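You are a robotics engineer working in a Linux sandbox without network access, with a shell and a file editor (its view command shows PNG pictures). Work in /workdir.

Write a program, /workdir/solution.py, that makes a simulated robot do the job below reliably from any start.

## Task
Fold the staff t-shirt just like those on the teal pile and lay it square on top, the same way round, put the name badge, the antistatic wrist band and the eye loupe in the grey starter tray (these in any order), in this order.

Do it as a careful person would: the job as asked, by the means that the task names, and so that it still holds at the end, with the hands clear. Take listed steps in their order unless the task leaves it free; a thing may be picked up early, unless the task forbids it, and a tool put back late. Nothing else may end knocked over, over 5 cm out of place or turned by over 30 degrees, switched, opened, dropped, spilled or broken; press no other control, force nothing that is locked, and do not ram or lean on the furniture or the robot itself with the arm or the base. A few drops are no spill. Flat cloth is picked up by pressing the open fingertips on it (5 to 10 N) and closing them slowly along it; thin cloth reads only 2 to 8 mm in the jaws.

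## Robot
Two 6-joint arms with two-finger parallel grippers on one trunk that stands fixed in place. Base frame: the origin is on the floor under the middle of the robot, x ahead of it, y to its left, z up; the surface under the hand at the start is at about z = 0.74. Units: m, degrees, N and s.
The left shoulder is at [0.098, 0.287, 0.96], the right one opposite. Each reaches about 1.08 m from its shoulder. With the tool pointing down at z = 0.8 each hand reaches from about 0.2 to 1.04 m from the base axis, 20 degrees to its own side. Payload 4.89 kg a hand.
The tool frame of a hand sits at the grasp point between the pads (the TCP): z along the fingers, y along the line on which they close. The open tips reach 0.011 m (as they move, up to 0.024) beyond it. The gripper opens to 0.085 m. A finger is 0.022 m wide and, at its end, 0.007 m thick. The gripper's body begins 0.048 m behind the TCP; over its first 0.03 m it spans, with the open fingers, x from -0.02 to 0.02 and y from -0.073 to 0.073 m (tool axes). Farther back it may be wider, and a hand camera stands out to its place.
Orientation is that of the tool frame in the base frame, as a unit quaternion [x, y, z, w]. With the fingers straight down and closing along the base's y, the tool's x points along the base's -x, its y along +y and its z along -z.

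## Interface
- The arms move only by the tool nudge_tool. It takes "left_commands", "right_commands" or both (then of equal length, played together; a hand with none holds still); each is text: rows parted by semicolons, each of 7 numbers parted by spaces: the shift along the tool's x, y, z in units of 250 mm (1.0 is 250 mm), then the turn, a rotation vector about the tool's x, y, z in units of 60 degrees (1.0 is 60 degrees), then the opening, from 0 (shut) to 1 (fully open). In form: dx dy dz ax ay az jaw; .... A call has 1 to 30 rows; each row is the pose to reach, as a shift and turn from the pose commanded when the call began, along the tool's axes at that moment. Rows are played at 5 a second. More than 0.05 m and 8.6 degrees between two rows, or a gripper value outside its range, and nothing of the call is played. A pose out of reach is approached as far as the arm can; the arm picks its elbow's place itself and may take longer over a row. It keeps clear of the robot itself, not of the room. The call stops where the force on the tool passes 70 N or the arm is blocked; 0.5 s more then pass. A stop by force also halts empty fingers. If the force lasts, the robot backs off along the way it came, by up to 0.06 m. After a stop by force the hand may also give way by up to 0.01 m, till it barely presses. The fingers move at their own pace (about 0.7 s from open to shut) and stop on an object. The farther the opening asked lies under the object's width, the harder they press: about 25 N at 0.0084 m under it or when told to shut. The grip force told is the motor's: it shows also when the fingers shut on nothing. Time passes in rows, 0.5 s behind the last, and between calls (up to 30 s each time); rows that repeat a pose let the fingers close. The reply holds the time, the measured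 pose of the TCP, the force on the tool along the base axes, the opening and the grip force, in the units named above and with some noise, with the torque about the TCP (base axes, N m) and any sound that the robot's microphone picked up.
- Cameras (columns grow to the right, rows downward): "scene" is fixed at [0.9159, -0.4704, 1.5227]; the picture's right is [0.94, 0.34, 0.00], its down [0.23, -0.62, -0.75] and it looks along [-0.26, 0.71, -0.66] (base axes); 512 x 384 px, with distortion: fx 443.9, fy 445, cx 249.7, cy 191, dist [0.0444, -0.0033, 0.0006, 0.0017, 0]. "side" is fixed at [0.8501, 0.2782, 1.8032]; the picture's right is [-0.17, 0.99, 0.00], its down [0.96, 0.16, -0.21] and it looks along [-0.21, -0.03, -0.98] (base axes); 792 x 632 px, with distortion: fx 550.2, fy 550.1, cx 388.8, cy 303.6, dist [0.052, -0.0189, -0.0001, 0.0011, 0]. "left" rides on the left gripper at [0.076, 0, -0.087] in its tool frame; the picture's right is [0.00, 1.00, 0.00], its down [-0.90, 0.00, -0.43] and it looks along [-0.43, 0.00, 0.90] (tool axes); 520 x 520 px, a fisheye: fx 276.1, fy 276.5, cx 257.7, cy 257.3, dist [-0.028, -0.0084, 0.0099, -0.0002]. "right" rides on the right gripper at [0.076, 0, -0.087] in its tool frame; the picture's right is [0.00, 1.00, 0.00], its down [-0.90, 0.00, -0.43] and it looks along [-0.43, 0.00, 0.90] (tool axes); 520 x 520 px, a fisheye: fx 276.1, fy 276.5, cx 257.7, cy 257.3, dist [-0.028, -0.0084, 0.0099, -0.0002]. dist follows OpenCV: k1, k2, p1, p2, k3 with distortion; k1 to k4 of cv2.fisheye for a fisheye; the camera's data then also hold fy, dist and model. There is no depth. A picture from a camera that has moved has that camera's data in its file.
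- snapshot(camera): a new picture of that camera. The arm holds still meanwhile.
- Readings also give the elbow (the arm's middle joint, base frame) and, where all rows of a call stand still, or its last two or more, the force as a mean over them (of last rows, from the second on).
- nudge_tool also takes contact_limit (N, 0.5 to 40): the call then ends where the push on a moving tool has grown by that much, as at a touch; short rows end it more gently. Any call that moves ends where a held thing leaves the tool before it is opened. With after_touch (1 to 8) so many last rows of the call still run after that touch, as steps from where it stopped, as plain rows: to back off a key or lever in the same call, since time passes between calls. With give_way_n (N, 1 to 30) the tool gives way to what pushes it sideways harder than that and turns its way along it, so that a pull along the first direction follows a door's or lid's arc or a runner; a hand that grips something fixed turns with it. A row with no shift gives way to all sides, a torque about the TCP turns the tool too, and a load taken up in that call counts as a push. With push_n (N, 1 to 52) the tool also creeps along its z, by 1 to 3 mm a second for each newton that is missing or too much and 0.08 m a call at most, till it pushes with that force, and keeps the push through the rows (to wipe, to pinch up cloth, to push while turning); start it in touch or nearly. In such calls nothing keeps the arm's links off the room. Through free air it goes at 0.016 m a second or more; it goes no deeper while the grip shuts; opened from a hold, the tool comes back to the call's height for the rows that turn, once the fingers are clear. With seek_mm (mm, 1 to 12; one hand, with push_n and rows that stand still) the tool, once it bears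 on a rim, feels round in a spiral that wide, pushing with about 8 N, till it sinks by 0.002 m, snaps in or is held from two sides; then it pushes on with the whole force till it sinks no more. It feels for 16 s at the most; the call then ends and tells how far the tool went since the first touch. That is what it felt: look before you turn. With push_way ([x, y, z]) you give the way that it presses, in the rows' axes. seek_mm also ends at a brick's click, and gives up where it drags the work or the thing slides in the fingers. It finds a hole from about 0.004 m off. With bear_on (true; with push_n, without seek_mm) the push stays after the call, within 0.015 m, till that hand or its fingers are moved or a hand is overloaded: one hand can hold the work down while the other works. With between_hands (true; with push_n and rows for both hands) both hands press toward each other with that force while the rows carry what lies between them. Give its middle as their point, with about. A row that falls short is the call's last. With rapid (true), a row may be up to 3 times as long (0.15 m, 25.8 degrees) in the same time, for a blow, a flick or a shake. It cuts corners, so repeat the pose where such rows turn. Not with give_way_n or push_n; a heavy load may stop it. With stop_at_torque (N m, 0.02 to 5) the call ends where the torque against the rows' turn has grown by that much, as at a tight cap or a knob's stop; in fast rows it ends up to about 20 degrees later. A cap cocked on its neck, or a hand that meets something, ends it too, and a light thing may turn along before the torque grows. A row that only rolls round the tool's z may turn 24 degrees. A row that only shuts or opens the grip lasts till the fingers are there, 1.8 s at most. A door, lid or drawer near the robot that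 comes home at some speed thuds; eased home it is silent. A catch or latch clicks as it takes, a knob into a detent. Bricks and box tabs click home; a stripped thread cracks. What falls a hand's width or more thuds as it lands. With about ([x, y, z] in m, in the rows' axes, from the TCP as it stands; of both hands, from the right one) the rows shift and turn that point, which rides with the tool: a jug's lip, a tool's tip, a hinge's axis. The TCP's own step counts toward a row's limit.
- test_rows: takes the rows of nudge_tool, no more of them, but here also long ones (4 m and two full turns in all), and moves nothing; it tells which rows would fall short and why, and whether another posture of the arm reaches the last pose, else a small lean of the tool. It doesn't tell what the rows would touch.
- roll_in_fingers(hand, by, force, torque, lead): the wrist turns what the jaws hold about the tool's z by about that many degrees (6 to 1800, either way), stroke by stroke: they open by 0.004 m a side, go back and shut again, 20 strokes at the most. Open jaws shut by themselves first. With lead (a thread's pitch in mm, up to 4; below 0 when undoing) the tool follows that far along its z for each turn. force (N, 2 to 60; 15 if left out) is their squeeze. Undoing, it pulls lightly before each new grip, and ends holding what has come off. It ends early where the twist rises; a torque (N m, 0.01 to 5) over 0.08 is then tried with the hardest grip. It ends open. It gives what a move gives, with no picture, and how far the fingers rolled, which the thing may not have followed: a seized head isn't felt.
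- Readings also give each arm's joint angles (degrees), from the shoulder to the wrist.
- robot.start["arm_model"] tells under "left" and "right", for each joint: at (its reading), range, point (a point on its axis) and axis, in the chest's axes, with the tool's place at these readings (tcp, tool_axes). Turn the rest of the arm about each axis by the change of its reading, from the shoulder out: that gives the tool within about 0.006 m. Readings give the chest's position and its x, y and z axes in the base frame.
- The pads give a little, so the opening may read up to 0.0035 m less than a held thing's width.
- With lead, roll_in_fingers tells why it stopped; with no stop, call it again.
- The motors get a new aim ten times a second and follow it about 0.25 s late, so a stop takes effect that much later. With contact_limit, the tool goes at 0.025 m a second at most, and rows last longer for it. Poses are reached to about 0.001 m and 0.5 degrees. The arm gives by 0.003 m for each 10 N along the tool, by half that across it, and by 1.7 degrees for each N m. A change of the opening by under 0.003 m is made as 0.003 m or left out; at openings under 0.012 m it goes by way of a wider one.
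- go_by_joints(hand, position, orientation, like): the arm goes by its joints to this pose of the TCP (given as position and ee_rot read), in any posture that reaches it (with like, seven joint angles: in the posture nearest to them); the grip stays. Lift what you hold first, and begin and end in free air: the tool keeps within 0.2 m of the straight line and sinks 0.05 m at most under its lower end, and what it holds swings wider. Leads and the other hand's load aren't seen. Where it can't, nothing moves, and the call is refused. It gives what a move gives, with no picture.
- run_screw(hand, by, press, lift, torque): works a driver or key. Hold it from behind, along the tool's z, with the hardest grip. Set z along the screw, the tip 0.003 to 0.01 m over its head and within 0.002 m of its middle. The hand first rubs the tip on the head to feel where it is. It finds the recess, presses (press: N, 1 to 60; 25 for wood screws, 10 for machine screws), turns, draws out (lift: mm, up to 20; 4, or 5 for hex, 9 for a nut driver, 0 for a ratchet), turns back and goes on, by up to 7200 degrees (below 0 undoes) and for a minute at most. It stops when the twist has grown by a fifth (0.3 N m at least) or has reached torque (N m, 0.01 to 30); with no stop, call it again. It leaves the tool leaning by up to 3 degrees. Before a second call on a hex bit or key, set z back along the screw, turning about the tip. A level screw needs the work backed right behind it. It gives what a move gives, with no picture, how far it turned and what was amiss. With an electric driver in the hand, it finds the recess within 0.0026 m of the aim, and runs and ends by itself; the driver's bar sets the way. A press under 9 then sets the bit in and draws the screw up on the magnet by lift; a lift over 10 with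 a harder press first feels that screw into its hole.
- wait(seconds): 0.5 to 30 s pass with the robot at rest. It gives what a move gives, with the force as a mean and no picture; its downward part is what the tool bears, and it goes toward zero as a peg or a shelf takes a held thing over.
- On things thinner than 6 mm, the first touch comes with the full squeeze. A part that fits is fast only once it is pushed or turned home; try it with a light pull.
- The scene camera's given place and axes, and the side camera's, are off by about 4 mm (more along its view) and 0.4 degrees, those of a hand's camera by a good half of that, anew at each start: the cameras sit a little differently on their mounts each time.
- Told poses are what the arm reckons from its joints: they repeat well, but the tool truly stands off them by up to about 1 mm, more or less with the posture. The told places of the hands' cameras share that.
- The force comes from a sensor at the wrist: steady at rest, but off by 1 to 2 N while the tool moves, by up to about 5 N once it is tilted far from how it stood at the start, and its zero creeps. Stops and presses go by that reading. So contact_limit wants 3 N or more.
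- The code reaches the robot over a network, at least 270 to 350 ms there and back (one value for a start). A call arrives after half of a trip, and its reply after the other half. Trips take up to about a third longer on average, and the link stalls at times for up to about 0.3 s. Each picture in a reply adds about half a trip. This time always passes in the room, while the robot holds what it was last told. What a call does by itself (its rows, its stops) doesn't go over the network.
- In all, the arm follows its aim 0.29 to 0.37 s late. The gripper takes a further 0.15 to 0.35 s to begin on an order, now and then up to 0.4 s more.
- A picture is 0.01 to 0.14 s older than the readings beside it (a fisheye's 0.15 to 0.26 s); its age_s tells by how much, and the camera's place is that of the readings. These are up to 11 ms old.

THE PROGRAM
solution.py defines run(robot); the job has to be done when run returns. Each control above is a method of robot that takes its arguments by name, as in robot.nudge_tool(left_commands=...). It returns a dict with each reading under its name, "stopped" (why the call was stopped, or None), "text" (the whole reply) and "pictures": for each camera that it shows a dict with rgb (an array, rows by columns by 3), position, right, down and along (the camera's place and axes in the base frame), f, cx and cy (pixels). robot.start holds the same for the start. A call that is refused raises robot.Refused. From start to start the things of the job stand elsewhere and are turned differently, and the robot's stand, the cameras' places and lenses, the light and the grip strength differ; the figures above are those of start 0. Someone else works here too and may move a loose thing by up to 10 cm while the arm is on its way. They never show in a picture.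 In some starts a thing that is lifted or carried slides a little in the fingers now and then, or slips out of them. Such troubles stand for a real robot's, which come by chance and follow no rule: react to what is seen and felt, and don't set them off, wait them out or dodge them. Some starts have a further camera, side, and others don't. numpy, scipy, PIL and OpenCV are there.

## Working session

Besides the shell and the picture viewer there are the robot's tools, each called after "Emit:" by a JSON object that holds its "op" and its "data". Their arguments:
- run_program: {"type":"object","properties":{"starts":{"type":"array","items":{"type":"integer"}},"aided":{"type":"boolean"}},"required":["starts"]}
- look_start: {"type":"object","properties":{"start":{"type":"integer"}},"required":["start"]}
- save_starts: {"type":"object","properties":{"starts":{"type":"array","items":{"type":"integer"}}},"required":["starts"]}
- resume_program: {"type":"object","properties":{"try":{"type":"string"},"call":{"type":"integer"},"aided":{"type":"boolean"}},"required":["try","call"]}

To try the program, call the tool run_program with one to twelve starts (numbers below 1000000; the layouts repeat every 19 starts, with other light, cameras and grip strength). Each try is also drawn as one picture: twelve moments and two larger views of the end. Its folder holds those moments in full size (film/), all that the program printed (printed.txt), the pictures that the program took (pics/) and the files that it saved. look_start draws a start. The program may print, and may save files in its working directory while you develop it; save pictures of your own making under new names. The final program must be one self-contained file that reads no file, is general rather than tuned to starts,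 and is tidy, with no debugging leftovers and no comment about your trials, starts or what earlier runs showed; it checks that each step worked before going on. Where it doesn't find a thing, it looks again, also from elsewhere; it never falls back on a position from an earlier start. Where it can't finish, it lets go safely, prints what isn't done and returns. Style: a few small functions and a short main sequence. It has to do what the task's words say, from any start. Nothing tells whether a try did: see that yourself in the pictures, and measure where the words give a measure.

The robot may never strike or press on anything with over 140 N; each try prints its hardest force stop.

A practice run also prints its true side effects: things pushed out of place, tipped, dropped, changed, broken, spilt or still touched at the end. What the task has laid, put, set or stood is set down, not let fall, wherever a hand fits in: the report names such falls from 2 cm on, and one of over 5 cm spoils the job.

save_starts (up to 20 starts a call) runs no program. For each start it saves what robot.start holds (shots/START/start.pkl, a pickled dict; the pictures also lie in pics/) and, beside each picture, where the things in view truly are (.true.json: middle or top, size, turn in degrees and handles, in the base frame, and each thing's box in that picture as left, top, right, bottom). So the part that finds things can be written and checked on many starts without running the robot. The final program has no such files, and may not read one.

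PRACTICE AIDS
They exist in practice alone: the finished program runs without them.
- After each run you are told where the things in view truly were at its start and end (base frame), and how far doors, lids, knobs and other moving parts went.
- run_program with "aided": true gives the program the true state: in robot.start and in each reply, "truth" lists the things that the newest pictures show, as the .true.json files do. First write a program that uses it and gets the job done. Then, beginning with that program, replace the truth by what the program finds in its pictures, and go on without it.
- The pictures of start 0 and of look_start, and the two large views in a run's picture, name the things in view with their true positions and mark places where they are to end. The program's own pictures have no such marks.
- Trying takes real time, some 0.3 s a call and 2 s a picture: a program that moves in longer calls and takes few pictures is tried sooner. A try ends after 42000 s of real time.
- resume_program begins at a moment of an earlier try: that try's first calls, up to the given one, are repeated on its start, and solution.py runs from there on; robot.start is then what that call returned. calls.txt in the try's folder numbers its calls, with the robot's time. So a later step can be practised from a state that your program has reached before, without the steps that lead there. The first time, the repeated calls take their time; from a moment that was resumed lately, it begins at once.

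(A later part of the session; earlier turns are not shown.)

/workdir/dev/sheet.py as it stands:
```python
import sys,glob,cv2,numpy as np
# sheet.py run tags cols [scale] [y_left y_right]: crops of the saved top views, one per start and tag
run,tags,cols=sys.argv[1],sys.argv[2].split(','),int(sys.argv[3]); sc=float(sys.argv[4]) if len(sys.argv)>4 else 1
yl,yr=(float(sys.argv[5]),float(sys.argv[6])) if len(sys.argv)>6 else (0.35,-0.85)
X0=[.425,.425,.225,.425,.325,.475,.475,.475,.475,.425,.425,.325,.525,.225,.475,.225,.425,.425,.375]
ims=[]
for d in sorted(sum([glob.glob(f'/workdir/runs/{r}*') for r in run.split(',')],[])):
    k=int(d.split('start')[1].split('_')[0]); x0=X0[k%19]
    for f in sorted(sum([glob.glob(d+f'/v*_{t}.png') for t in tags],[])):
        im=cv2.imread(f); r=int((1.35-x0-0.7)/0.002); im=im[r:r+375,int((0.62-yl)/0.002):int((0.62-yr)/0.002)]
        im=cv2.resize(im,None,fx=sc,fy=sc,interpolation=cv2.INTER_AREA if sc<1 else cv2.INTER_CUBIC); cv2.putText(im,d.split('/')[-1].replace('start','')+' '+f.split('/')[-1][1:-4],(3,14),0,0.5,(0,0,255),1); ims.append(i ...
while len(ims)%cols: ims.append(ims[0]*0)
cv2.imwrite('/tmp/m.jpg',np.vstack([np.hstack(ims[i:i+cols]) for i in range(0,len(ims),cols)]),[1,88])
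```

Emit:
{"op": "run_program", "data": {"starts": [12,2]}}

```text
start 12: the program ran to its end; ended at 12 s after 5 calls; force stops 0; side effects: none; picture: runs/015_start12/film.png
truly, at the start (base frame, m): teal staff t-shirt middle [0.754, -0.072, 0.784], its own corners (two of the hem, then the upper outer ends) [[0.66, -0.081, 0.744], [0.765, -0.052, 0.742], [0.676, -0.201, 0.752], [0.685, -0.012, 0.741]], the middle of its top edge [0.866, -0.103, 0.744], 12% lying open; name badge middle [0.598, 0.396, 0.748], turned 164.0 degrees; grey starter tray inside top [0.87, 0.359, 0.744], turned -91.0 degrees; antistatic wrist band middle [0.682, 0.286, 0.749], turned 95.0 degrees; eye loupe middle [0.686, 0.393, 0.757], turned 89.0 degrees
truly, at the end (base frame, m): teal staff t-shirt middle [0.754, -0.072, 0.784], its own corners (two of the hem, then the upper outer ends) [[0.66, -0.081, 0.744], [0.765, -0.052, 0.742], [0.676, -0.201, 0.752], [0.685, -0.012, 0.741]], the middle of its top edge [0.866, -0.103, 0.744], 12% lying open; name badge middle [0.598, 0.396, 0.748], turned 164.0 degrees; grey starter tray inside top [0.87, 0.359, 0.744], turned -91.0 degrees; antistatic wrist band middle [0.682, 0.286, 0.749], turned 95.0 degrees; eye loupe middle [0.686, 0.393, 0.757], turned 89.0 degrees
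11 3.3 [0.001, 0.001] 
3 1.6 [0.001, 0.001] 
28 2.4 [0.377, 0.367] time_s: 7.3
left_position: [0.3164, -0.1354, 0.912]
left_ee_rot: [-0.001, 1.0, 0.0, -0.003]
left_ft_force: [-0.1, -0.1, 0.4]
left_moment: [-0.02, -0.02, 0.0]
left_grip_width: 0.0
left_grasp_force: 18.1
left_joint angles: [52.5, 22.1, 0.0, 98.5, 120.4, 89.8, 52.5]
left_elbow: [0.152, 0.2891, 1.3541]
left hand out of reach, approached as far as the arm can: row 7 (row 7: the arm would meet the other arm; short by 0.022 m and 0.0 degrees)
right_position: [0.5071, -0.1514, 0.9262]
right_ee_rot: [0.0
26 1.4 [0.224, 0.251] time_s: 8.7
left_position: [0.3278, -0.1618, 0.9321]
left_ee_rot: [0.004, 1.0, 0.0, 0.002]
left_ft_force: [-0.2, -0.1, 0.1]
left_moment: [0.01, -0.03, 0.01]
left_grip_width: 0.0
left_grasp_force: 18.1
left_joint angles: [53.3, 24.2, 0.0, 92.1, 116.4, 90.2, 52.8]
left_elbow: [0.159, 0.276, 1.3479]
left hand out of reach, approached as far as the arm can: row 2 (row 2: the arm would meet the other arm; short by 0.014 m and 0.0 degrees)
right_position: [0.5233, -0.1847, 0.9503]
right_ee_rot: [0.0, 
6 3.1 [0.001, 0.001]

start 2: the program ran to its end; ended at 9 s after 3 calls; force stops 0; side effects: none; picture: runs/015_start2/film.png
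truly, at the start (base frame, m): teal staff t-shirt middle [0.467, -0.084, 0.784], its own corners (two of the hem, then the upper outer ends) [[0.373, -0.091, 0.745], [0.478, -0.066, 0.742], [0.384, -0.211, 0.752], [0.4, -0.023, 0.741]], the middle of its top edge [0.577, -0.119, 0.744], 12% lying open; name badge middle [0.297, 0.359, 0.748], turned 175.0 degrees; grey starter tray inside top [0.562, 0.31, 0.744], turned -94.0 degrees; antistatic wrist band middle [0.375, 0.289, 0.749], turned 55.0 degrees; eye loupe middle [0.421, 0.435, 0.757], turned -71.0 degrees; grey starter tray middle [0.562, 0.31, 0.755], turned -94.0 degrees
truly, at the end (base frame, m): teal staff t-shirt middle [0.467, -0.084, 0.784], its own corners (two of the hem, then the upper outer ends) [[0.373, -0.091, 0.745], [0.478, -0.066, 0.742], [0.384, -0.211, 0.752], [0.4, -0.023, 0.741]], the middle of its top edge [0.577, -0.119, 0.744], 12% lying open; name badge middle [0.297, 0.359, 0.748], turned 175.0 degrees; grey starter tray inside top [0.562, 0.31, 0.744], turned -94.0 degrees; antistatic wrist band middle [0.375, 0.289, 0.749], turned 55.0 degrees; eye loupe middle [0.421, 0.435, 0.757], turned -71.0 degrees; grey starter tray middle [0.562, 0.31, 0.755], turned -94.0 degrees
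12 3.5 [0.0, 0.0] 
6 2.2 [0.001, 0.001] 
23 3.2 [0.36, 0.354] time_s: 8.9
left_position: [0.6161, -0.042, 1.0121]
left_ee_rot: [0.707, 0.707, 0.0, 0.0]
left_ft_force: [0.4, 0.2, -0.4]
left_moment: [-0.04, 0.06, 0.02]
left_grip_width: 0.0
left_grasp_force: 19.2
left_joint angles: [29.0, 31.8, 0.0, 68.0, 99.9, 90.0, -61.0]
left_elbow: [0.2529, 0.305, 1.3209]
left hand out of reach, approached as far as the arm can: row 10 (row 10: the arm would meet the other arm; short by 0.018 m and 0.0 degrees)
right_position: [0.8082, -0.0465, 1.0249]
right_ee_rot: [0.70
```

```bash
cd /workdir; ls runs/009_start24 runs/009_start24/pics runs/011_start22 runs/010_start22 | head -70; cat runs/009_start24/printed.txt | cut -c1-200 | tail -20; sed -n 20,36p src/x2.py; sed -n 95,168p src/x2.py
```

```text
runs/009_start24:
bench.pkl
calls.txt
film
film.png
pics
printed.txt
solution.py
trace.txt
v01_trail.png
v02_diagonal.png
v03_flat.png
v04_double.png
v05_parked.png
v06_pushed.png
v07_laid.png
v08_done.png

runs/009_start24/pics:
000_left.json
000_left.png
000_right.json
000_right.png
000_scene.json
000_scene.png
000_side.json
000_side.png
002_right.json
002_right.png
004_right.json
004_right.png
007_right.json
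007_right.png
014_left.json
014_left.png
025_right.json
025_right.png
039_right.json
039_right.png
050_right.json
050_right.png
059_scene.json
059_scene.png
065_right.json
065_right.png
071_right.json
071_right.png
080_scene.json
080_scene.png
086_right.json
086_right.png
092_right.json
092_right.png
094_right.json
094_right.png

runs/010_start22:
calls.txt
film
film.png
pics
printed.txt
solution.py
trace.txt

runs/011_start22:
calls.txt
film
film.png
printed.txt
V 1 x0 0.48
span 0.657 flat 88.667 0.004 crease [-0.141, -0.147] end [0.703, 0.693] shoulder [-0.121, 0.073]
double [-0.137, -0.147] [0.326, 0.324]
parked [-0.122, -0.089] [0.126, 0.148] [0.206, 0.188] [-0.102, -0.093]
shift 0.24 room 0.349
pile [0.003, 0.226] 180.0 [0.288, 0.356]
def survey(arms, x0):
    arms.go({'left': dict(at=[0.45, 0.3, 1.08], yaw=0), 'right': dict(at=above((x0 + 0.22, -0.2), 0.46), yaw=0, tilt=9, jaw=1)}, {'rows': 2})
    return arms.picture('right')


def fold_over(arms, pile, goals, height):
    """Carry pinched cloth up over its crease and down to the goals, and leave it there."""
    up, down = {}, {}
    for hand, goal in goals.items():
        start = arms.place(hand)[:2]
        up[hand] = dict(at=above((start + goal) / 2, 0.005 + np.linalg.norm(goal - start) / 2))
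        down[hand] = dict(at=above(goal, height + pile.ground(goal)))
    arms.go({**up, 'step': 0.03}, {**down, 'step': 0.03})
    arms.check(*goals)
    arms.let_go(*goals)


    x = np.clip(x0 + 0.47, 0.77, 0.9)
    arms.go({'left': dict(at=arms.place('left') + [0, 0, 0.25])},
            {'left': dict(at=[x, 0.2, 1.23], yaw=-70, tilt=45), 'right': dict(at=[x, -0.54, 1.23], yaw=40, tilt=45)}, {'rows': 3})
    arms.check('left', 'right')
    arms.go({'left': dict(at=[x, 0.2, 1.14], tilt=45), 'right': dict(at=[x, -0.54, 1.14], tilt=45)},
            {'left': dict(at=[x - 0.39, 0.2, 0.79]), 'right': dict(at=[x - 0.39, -0.53, 0.81])})
    arms.let_go('right')
    view = View(arms.look('right', (x - 0.17, -0.25), 0.42, 6))
    cloth = view.cloth(hidden)
    part = [mirrored(SHOULDER), mirrored(COLLAR), mirrored(NECK), (0, 0.02), NECK, COLLAR, SHOULDER, CUFF_TOP, CUFF_LOW, ARMPIT, (0.235, 0.35)]
    shirt, miss = match_outline(view, cloth, hidden | ~view.seen, part, Frame((x - 0.09, -0.41), 136), 0.12, 24)
    spot = shirt.world((0.15, 0.062))
    show('diagonal', view, cloth, [shirt.world(part)], [spot])
    arms.yaw['right'] = 90
    arms.pinch(OPEN, right=(above(spot, 0.004), shirt.down + 90))
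    near = max(x0 + 0.055, 0.38)
    x = min(near + 0.5, 1.03)
    arms.go({'left': dict(at=[x - 0.3, hem, 1.1], yaw=-90), 'right': dict(at=[x - 0.15, hem - 0.55, 1.05], yaw=90)},
            {'left': dict(at=[x - 0.1, hem - 0.01, 1.33], tilt=60), 'right': dict(at=[x - 0.1, hem - 0.59, 1.26], tilt=60)})
    span = stretch(arms, 0.66)
    arms.check('left', 'right')
    y = hem - 0.005 - np.sqrt((span - 0.025) ** 2 - 0.07 ** 2)

    def both(x, z, tilt):
        return {'left': dict(at=[x, hem - 0.005, z + 0.07], tilt=tilt), 'right': dict(at=[x, y, max(z, TABLE + 0.012 + pile.ground((x, y)))], tilt=tilt)}
    arms.go(both(x, 1.25, 75), {'rows': 3}, both(x - 0.02, 1.2, 75), {**both(near + 0.22, 0.98, 45), 'step': 0.035}, {**both(near, 0.755, 30), 'step': 0.03},
            {'left': dict(at=[near + 0.07, hem - 0.01, 0.755], tilt=0), 'step': 0.02})
    arms.let_go('left', 'right')

    view = View(survey(arms, x0))
    cloth = view.cloth(hidden)
    part = [COLLAR, SHOULDER, CUFF_TOP, CUFF_LOW, ARMPIT, HEM, (-0.05, HEM[1])]
    shirt, miss = match_outline(view, cloth, hidden | ~view.seen, part, Frame((near + 0.14, hem - 0.69), 90), 0.07, 12)
    crease = edge(shirt, view.xy[cloth], 0, -1, (0.14, 0.66))
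    width = pile.size[0] + 0.004
    spots = {'right': np.array([0.318, 0.208]), 'left': np.array([0.221, 0.679])}
    goals = {hand: shirt.world((2 * (np.interp(v, (0.14, 0.66), crease) + width) - u, v)) for hand, (u, v) in spots.items()}
    show('flat', view, cloth, [shirt.world(part)], [*shirt.world(list(spots.values())), *goals.values()])
    log('span', span, 'flat', shirt.down, miss, 'crease', crease)
    arms.yaw.update(left=-45, right=45)
    arms.pinch(OPEN, **{hand: (above(shirt.world(uv), 0.004), shirt.down + (0 if ALONG else 90)) for hand, uv in spots.items()})
    fold_over(arms, pile, goals, 0.02)

    view = View(survey(arms, x0), 0.008)
    cloth = view.cloth(hidden)
    low, high = (edge(shirt, view.xy[cloth], 0, sign, (0.12, 0.67)) for sign in (-1, 1))
    end = edge(shirt, view.xy[cloth], 1, 1, (low[1] + 0.02, high[1] - 0.02))
    length = pile.size[1] + 0.012
    spots = {'right': np.array([high[1] - 0.02, end[1] - 0.014]), 'left': np.array([low[1] + 0.02, end[0] - 0.014])}
    shift = (low[0] + high[0] - low[1] - high[1]) / 2
    goals = {hand: shirt.world((u + shift, 2 * length - v)) for hand, (u, v) in spots.items()}
    show('strip', view, cloth, [], [*shirt.world(list(spots.values())), *goals.values()])
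    log('strip', low, high, end)
    arms.yaw.update(left=0, right=0)
    arms.pinch(OPEN, **{hand: (above(shirt.world(uv), 0.008), shirt.down) for hand, uv in spots.items()})
    fold_over(arms, pile, goals, 0.028)

    view = View(survey(arms, x0), 0.014)
    cloth = view.cloth(hidden)
    low, high = (edge(shirt, view.xy[cloth], 0, sign, (0.1, length - 0.02)) for sign in (-1, 1))
    end = edge(shirt, view.xy[cloth], 1, 1, (low[1] + 0.02, high[1] - 0.02))
    spots = {'left': np.array([low[1] + 0.018, end[0] - 0.014]), 'right': np.array([high[1] - 0.018, end[1] - 0.014])}
    show('packet', view, cloth, [], shirt.world(list(spots.values())))
    log('packet', low, high, end)
    arms.yaw.update(left=0, right=0)
    arms.pinch(OPEN, **{hand: (above(shirt.world(uv), 0.018), shirt.down) for hand, uv in spots.items()})
    lay_on_pile(arms, pile, (high[1] - low[1], end.mean()), 0.008)
    arms.go({'left': dict(at=[0.45, 0.1, 1.05], yaw=0), 'right': dict(at=arms.place('right') + [0.05, 0, 0.1], yaw=0)})
    view = View(arms.look('right', pile.frame.origin + [0.02, 0], 0.38), pile.height + 0.01)
    box = np.array([[1, 1], [1, -1], [-1, -1], [-1, 1], [1, 1]]) * pile.size / 2
    show('done', view, None, [pile.frame.world(box)])
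    arms.look('right', pile.frame.origin + [0.05, 0.3], 0.15)
```

```bash
cd /workdir; ls runs/007*/v*strip* runs/008*/v*strip* runs/007*/v*packet* runs/008*/v*packet* runs/00[789]*/v*done* runs/006*/v* 2>/dev/null | tr '\n' ' '; python3 dev/sheet.py 007,008 strip,packet 4 0.7 0.3 -0.8
```

```text
runs/006_start0/v01_heap.png runs/006_start12/v01_heap.png runs/006_start15/v01_heap.png runs/006_start18/v01_heap.png runs/006_start2/v01_heap.png runs/006_start3/v01_heap.png runs/006_start5/v01_heap.png runs/006_start8/v01_heap.png runs/008_start0/v04_strip.png runs/008_start0/v05_packet.png runs/008_start0/v06_done.png runs/008_start11/v04_strip.png runs/008_start11/v05_packet.png runs/008_start11/v06_done.png runs/008_start22/v04_strip.png runs/008_start22/v05_packet.png runs/008_start22/v06_done.png runs/008_start31/v04_strip.png runs/008_start31/v05_packet.png runs/008_start31/v06_done.png runs/008_start47/v04_strip.png runs/008_start5/v04_strip.png runs/008_start5/v05_packet.png runs/008_start5/v06_done.png runs/008_start50/v04_strip.png runs/008_start50/v05_packet.png runs/008_start50/v06_done.png runs/008_start56/v04_strip.png runs/008_start56/v05_packet.png runs/008_start56/v06_done.png runs/008_start57/v04_strip.png runs/008_start57/v05_packet.png runs/008_start57/v06_done.png runs/008_start72/v04_strip.png runs/008_start72/v05_packet.png runs/009_start24/v08_done.png 
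```

```bash
cd /workdir; python3 dev/sheet.py 008_start0,008_start11,008_start22,008_start31,008_start5,009_start24 strip,packet,done 6 0.52 0.3 -0.8; python3 -c "
import cv2; print(cv2.imread('/tmp/m.jpg').shape)"
```

```text
(975, 1716, 3)
```

View /tmp/m.jpg

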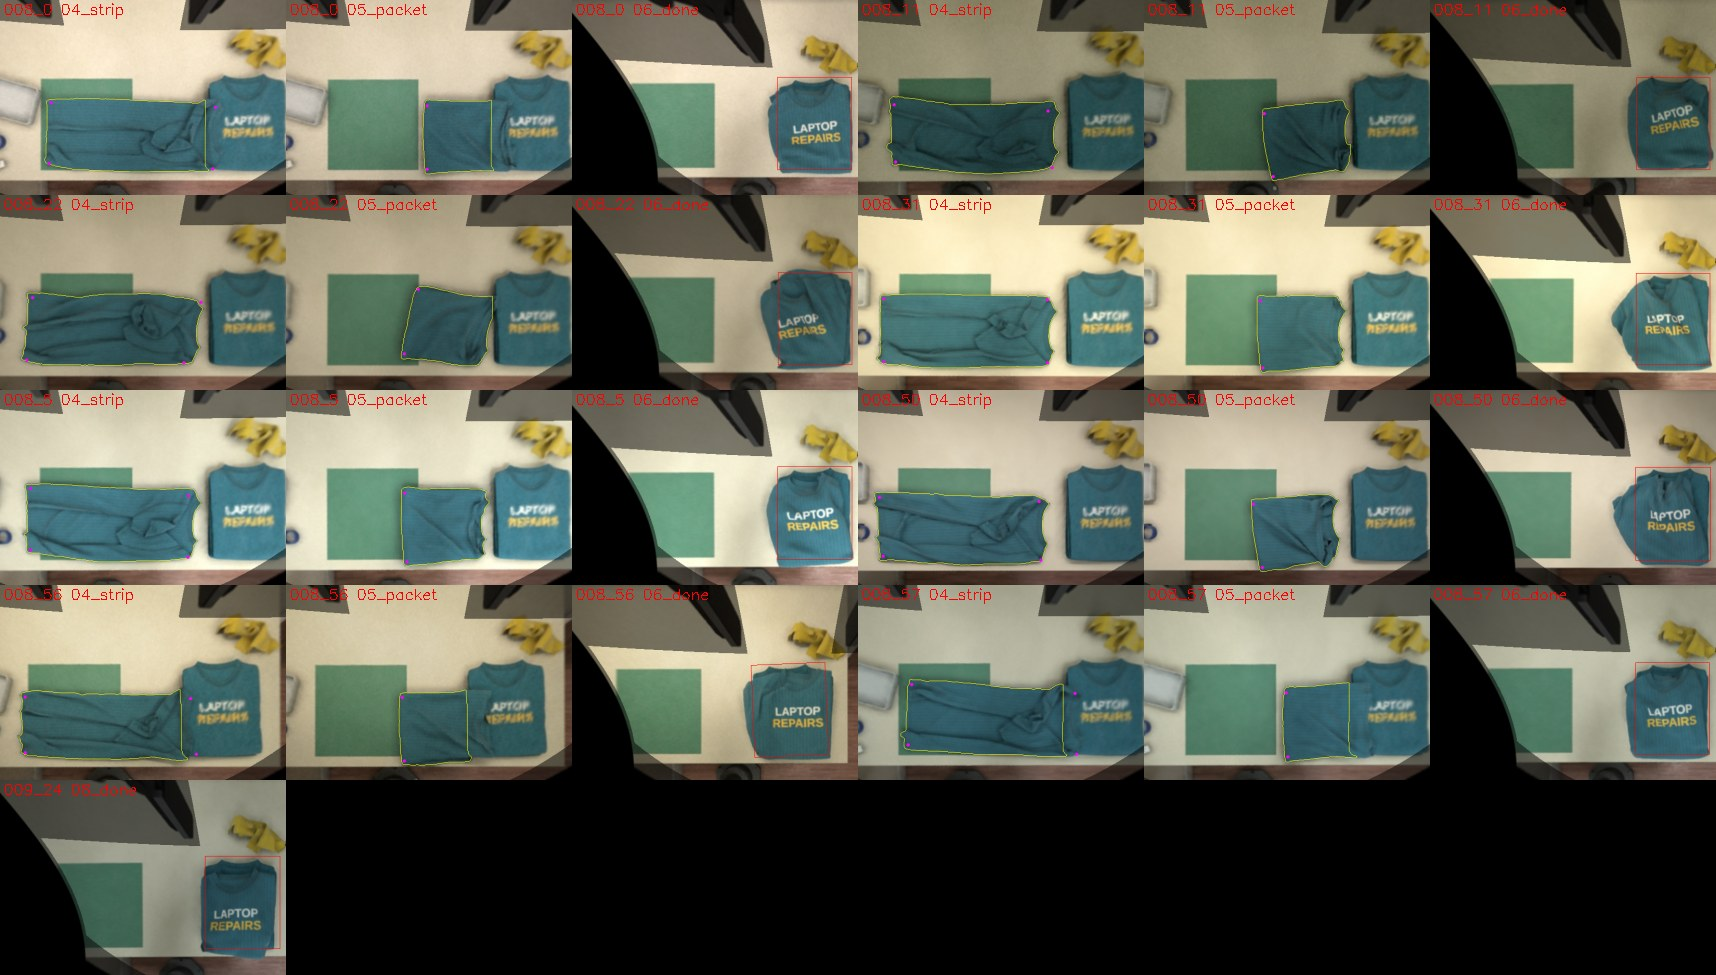

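```bash
cd /workdir; for s in 0 31 5 56 57 11 22; do echo == $s; grep -v '^ *own\|^ *t=' runs/008_start$s/printed.txt | cut -c1-160 | tail -6; done; grep -n 'OPEN\b.*=\|ALONG.*=' runs/008_start31/solution.py; sed -n '/^def pinching/,/^class/p' runs/008_start31/solution.py | head -30; ls runs/008_start31
```

```text
== 0
V 0
span 0.649 flat 88.0 0.005 crease [-0.156, -0.165]
strip [-0.15, -0.156] [0.118, 0.119] [0.697, 0.698]
packet [-0.142, -0.164] [0.125, 0.116] [0.343, 0.352]
slant 22 span 0.242
== 31
V 1
span 0.657 flat 90.0 0.003 crease [-0.136, -0.136]
strip [-0.136, -0.136] [0.138, 0.145] [0.693, 0.693]
packet [-0.138, -0.159] [0.136, 0.136] [0.334, 0.345]
slant 32 span 0.259
== 5
V 0
span 0.658 flat 89.667 0.004 crease [-0.155, -0.137]
strip [-0.154, -0.129] [0.122, 0.147] [0.685, 0.687]
packet [-0.145, -0.171] [0.13, 0.129] [0.337, 0.346]
slant 26 span 0.262
== 56
V 2
span 0.649 flat 93.0 0.005 crease [-0.148, -0.124]
strip [-0.157, -0.119] [0.092, 0.135] [0.708, 0.697]
packet [-0.165, -0.168] [0.104, 0.112] [0.351, 0.346]
slant 2 span 0.241
== 57
V 3
span 0.659 flat 89.0 0.005 crease [-0.15, -0.138]
strip [-0.152, -0.137] [0.104, 0.136] [0.703, 0.692]
packet [-0.149, -0.174] [0.134, 0.108] [0.342, 0.351]
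slant 22 span 0.247
== 11
V 0
span 0.628 flat 93.0 0.005 crease [-0.165, -0.11]
strip [-0.16, -0.103] [0.106, 0.157] [0.681, 0.675]
packet [-0.148, -0.175] [0.12, 0.104] [0.332, 0.353]
slant 12 span 0.248
== 22
V 1
span 0.659 flat 79.667 0.006 crease [-0.134, -0.216]
strip [-0.125, -0.225] [0.151, 0.054] [0.678, 0.7]
packet [-0.122, -0.137] [0.146, 0.153] [0.336, 0.328]
slant 22 span 0.251
413:OPEN = 0.35 if V in (1, 3) else 0.5
414:ALONG = V in (2, 3)
503:    arms.pinch(OPEN, left=(above(spot, 0.004), across))
518:    arms.pinch(OPEN, right=(above(spot, 0.004), shirt.down + 90))
def pinching(hand, p, closing, yaw_near, wrists):
    """The (yaw, orientation) with both fingertips level that gets to p and closes most nearly along a heading."""
    first = yaw_near + wrap(closing - 90 - yaw_near, 180)
    choices = [(abs(change) + 1.5 * abs(tilt) + abs(flip) / 6, first + change + flip, tilt)
               for change in range(-90, 91, 10) for flip in (-180, 0, 180)
               for tilt in range(-60, 34, 3)]    # the camera is on top for a negative tilt
    for _, yaw, tilt in sorted(choices):
        rot = tool(yaw, tilt, yaw)
        if abs(yaw - bearing(hand, p)) < 180 and fits(hand, p, rot) \
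                and all(np.linalg.norm(wrist(p, rot) - other) > 0.21 for other in wrists):
            return yaw, rot
    raise Trouble('the cloth is out of reach')


class Arms:
bench.pkl
calls.txt
film
film.png
pics
printed.txt
solution.py
trace.txt
v01_trail.png
v02_diagonal.png
v03_flat.png
v04_strip.png
v05_packet.png
v06_done.png
```

```bash
cd /workdir; for s in 252 266 269; do echo == $s; grep -v '^#' runs/014_start$s/trace.txt | grep -A1 'l\[0\.[0-9]*, -\?0\.[0-9]*, 1\.[23][0-9]*\].*w[4-9]\.[0-9] r.*w[4-9]\.[0-9] ' | grep -v '^--' | tail -8 | cut -c1-170; done; python3 dev/sheet.py 009 double,parked,laid 5 0.62 0.3 -0.8
```

```text
== 252
   t=223.6/2825 l[0.563, 0.029, 1.269] f[-0.3, 0.0, -1.5] w6.8 r[0.755, 0.019, 1.268] f[-1.3, -0.6, 0.2] w7.6  
        own [[0.845, 0.054, 1.198], [0.873, 0.061, 0.891], [0.7, -0.003, 0.761], [0.709, 0.017, 1.095]] neck [0.842, 0.0, 1.097] open 0.08 top 1.285
   t=272.4/3271 l[0.56, -0.297, 1.294] f[-0.7, -0.1, -1.9] w6.8 r[0.746, -0.302, 1.3] f[-1.7, -0.6, -0.5] w7.2  
        own [[0.822, -0.271, 1.217], [0.842, -0.317, 0.916], [0.675, -0.339, 0.792], [0.683, -0.319, 1.132]] neck [0.821, -0.325, 1.121] open 0.08 top 1.313
== 266
   t=177.6/2072 l[0.521, 0.007, 1.269] f[0.9, -1.0, -0.2] w6.1 r[0.713, -0.002, 1.27] f[-0.9, 1.0, -0.6] w6.7  
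        own [[0.8, 0.053, 1.157], [0.784, 0.078, 0.879], [0.661, 0.053, 0.758], [0.656, 0.01, 1.095]] neck [0.793, -0.006, 1.109] open 0.09 top 1.271
   t=179.5/2098 l[0.518, 0.006, 1.274] f[0.2, -0.6, -0.3] w6.1 r[0.709, -0.002, 1.272] f[-0.9, 0.8, 0.0] w6.7  
        own [[0.794, 0.048, 1.157], [0.777, 0.037, 0.878], [0.652, 0.0, 0.758], [0.652, 0.001, 1.098]] neck [0.786, -0.023, 1.113] open 0.08 top 1.276
   t=210.8/2494 l[0.521, 0.007, 1.269] f[0.6, -0.8, -0.1] w6.7 r[0.704, -0.004, 1.269] f[0.3, 0.3, 0.4] w8.3  
        own [[0.772, 0.032, 1.156], [0.775, -0.003, 0.857], [0.7, 0.019, 0.766], [0.68, -0.006, 1.099]] neck [0.793, -0.018, 1.131] open 0.07 top 1.287
   t=263.6/3000 l[0.508, -0.326, 1.298] f[0.6, -2.5, 2.2] w6.4 r[0.698, -0.332, 1.302] f[0.1, 1.0, -1.7] w6.7  
        own [[0.773, -0.316, 1.182], [0.757, -0.334, 0.878], [0.689, -0.324, 0.815], [0.67, -0.345, 1.139]] neck [0.786, -0.348, 1.175] open 0.07 top 1.327
== 269
   t=96.4/1196 l[0.859, 0.225, 1.342] f[0.7, -2.8, 1.7] w4.1 r[0.857, -0.36, 1.268] f[-1.0, 3.7, 0.1] w4.8  
        own [[0.884, 0.243, 1.325], [0.891, 0.255, 0.92], [0.889, -0.257, 0.776], [0.899, -0.215, 1.117]] neck [0.89, -0.397, 1.118] open 0.1 top 1.345
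   t=98.8/1229 l[0.86, 0.223, 1.341] f[0.4, -4.5, 0.3] w4.1 r[0.857, -0.388, 1.264] f[-1.2, 5.5, 1.3] w4.3 {'contact_limit': 3.5} stopped in row 1 (right hand): the force
        own [[0.884, 0.24, 1.325], [0.885, 0.24, 0.917], [0.865, -0.266, 0.776], [0.902, -0.229, 1.131]] neck [0.885, -0.415, 1.11] open 0.1 top 1.344
   t=163.3/1936 l[0.503, -0.002, 1.27] f[1.7, -0.2, -0.2] w6.4 r[0.718, -0.009, 1.269] f[-1.8, 0.7, -0.4] w6.4  
        own [[0.777, 0.035, 1.192], [0.725, 0.048, 0.917], [0.655, -0.005, 0.749], [0.622, -0.014, 1.087]] neck [0.794, -0.015, 1.087] open 0.07 top 1.278
   t=165.1/1966 l[0.501, -0.0, 1.272] f[1.1, -0.5, 0.3] w6.4 r[0.715, -0.008, 1.273] f[-0.8, 1.1, -0.6] w6.4  
        own [[0.774, 0.037, 1.196], [0.72, 0.056, 0.921], [0.656, -0.009, 0.75], [0.619, -0.014, 1.089]] neck [0.791, -0.007, 1.091] open 0.07 top 1.282
```

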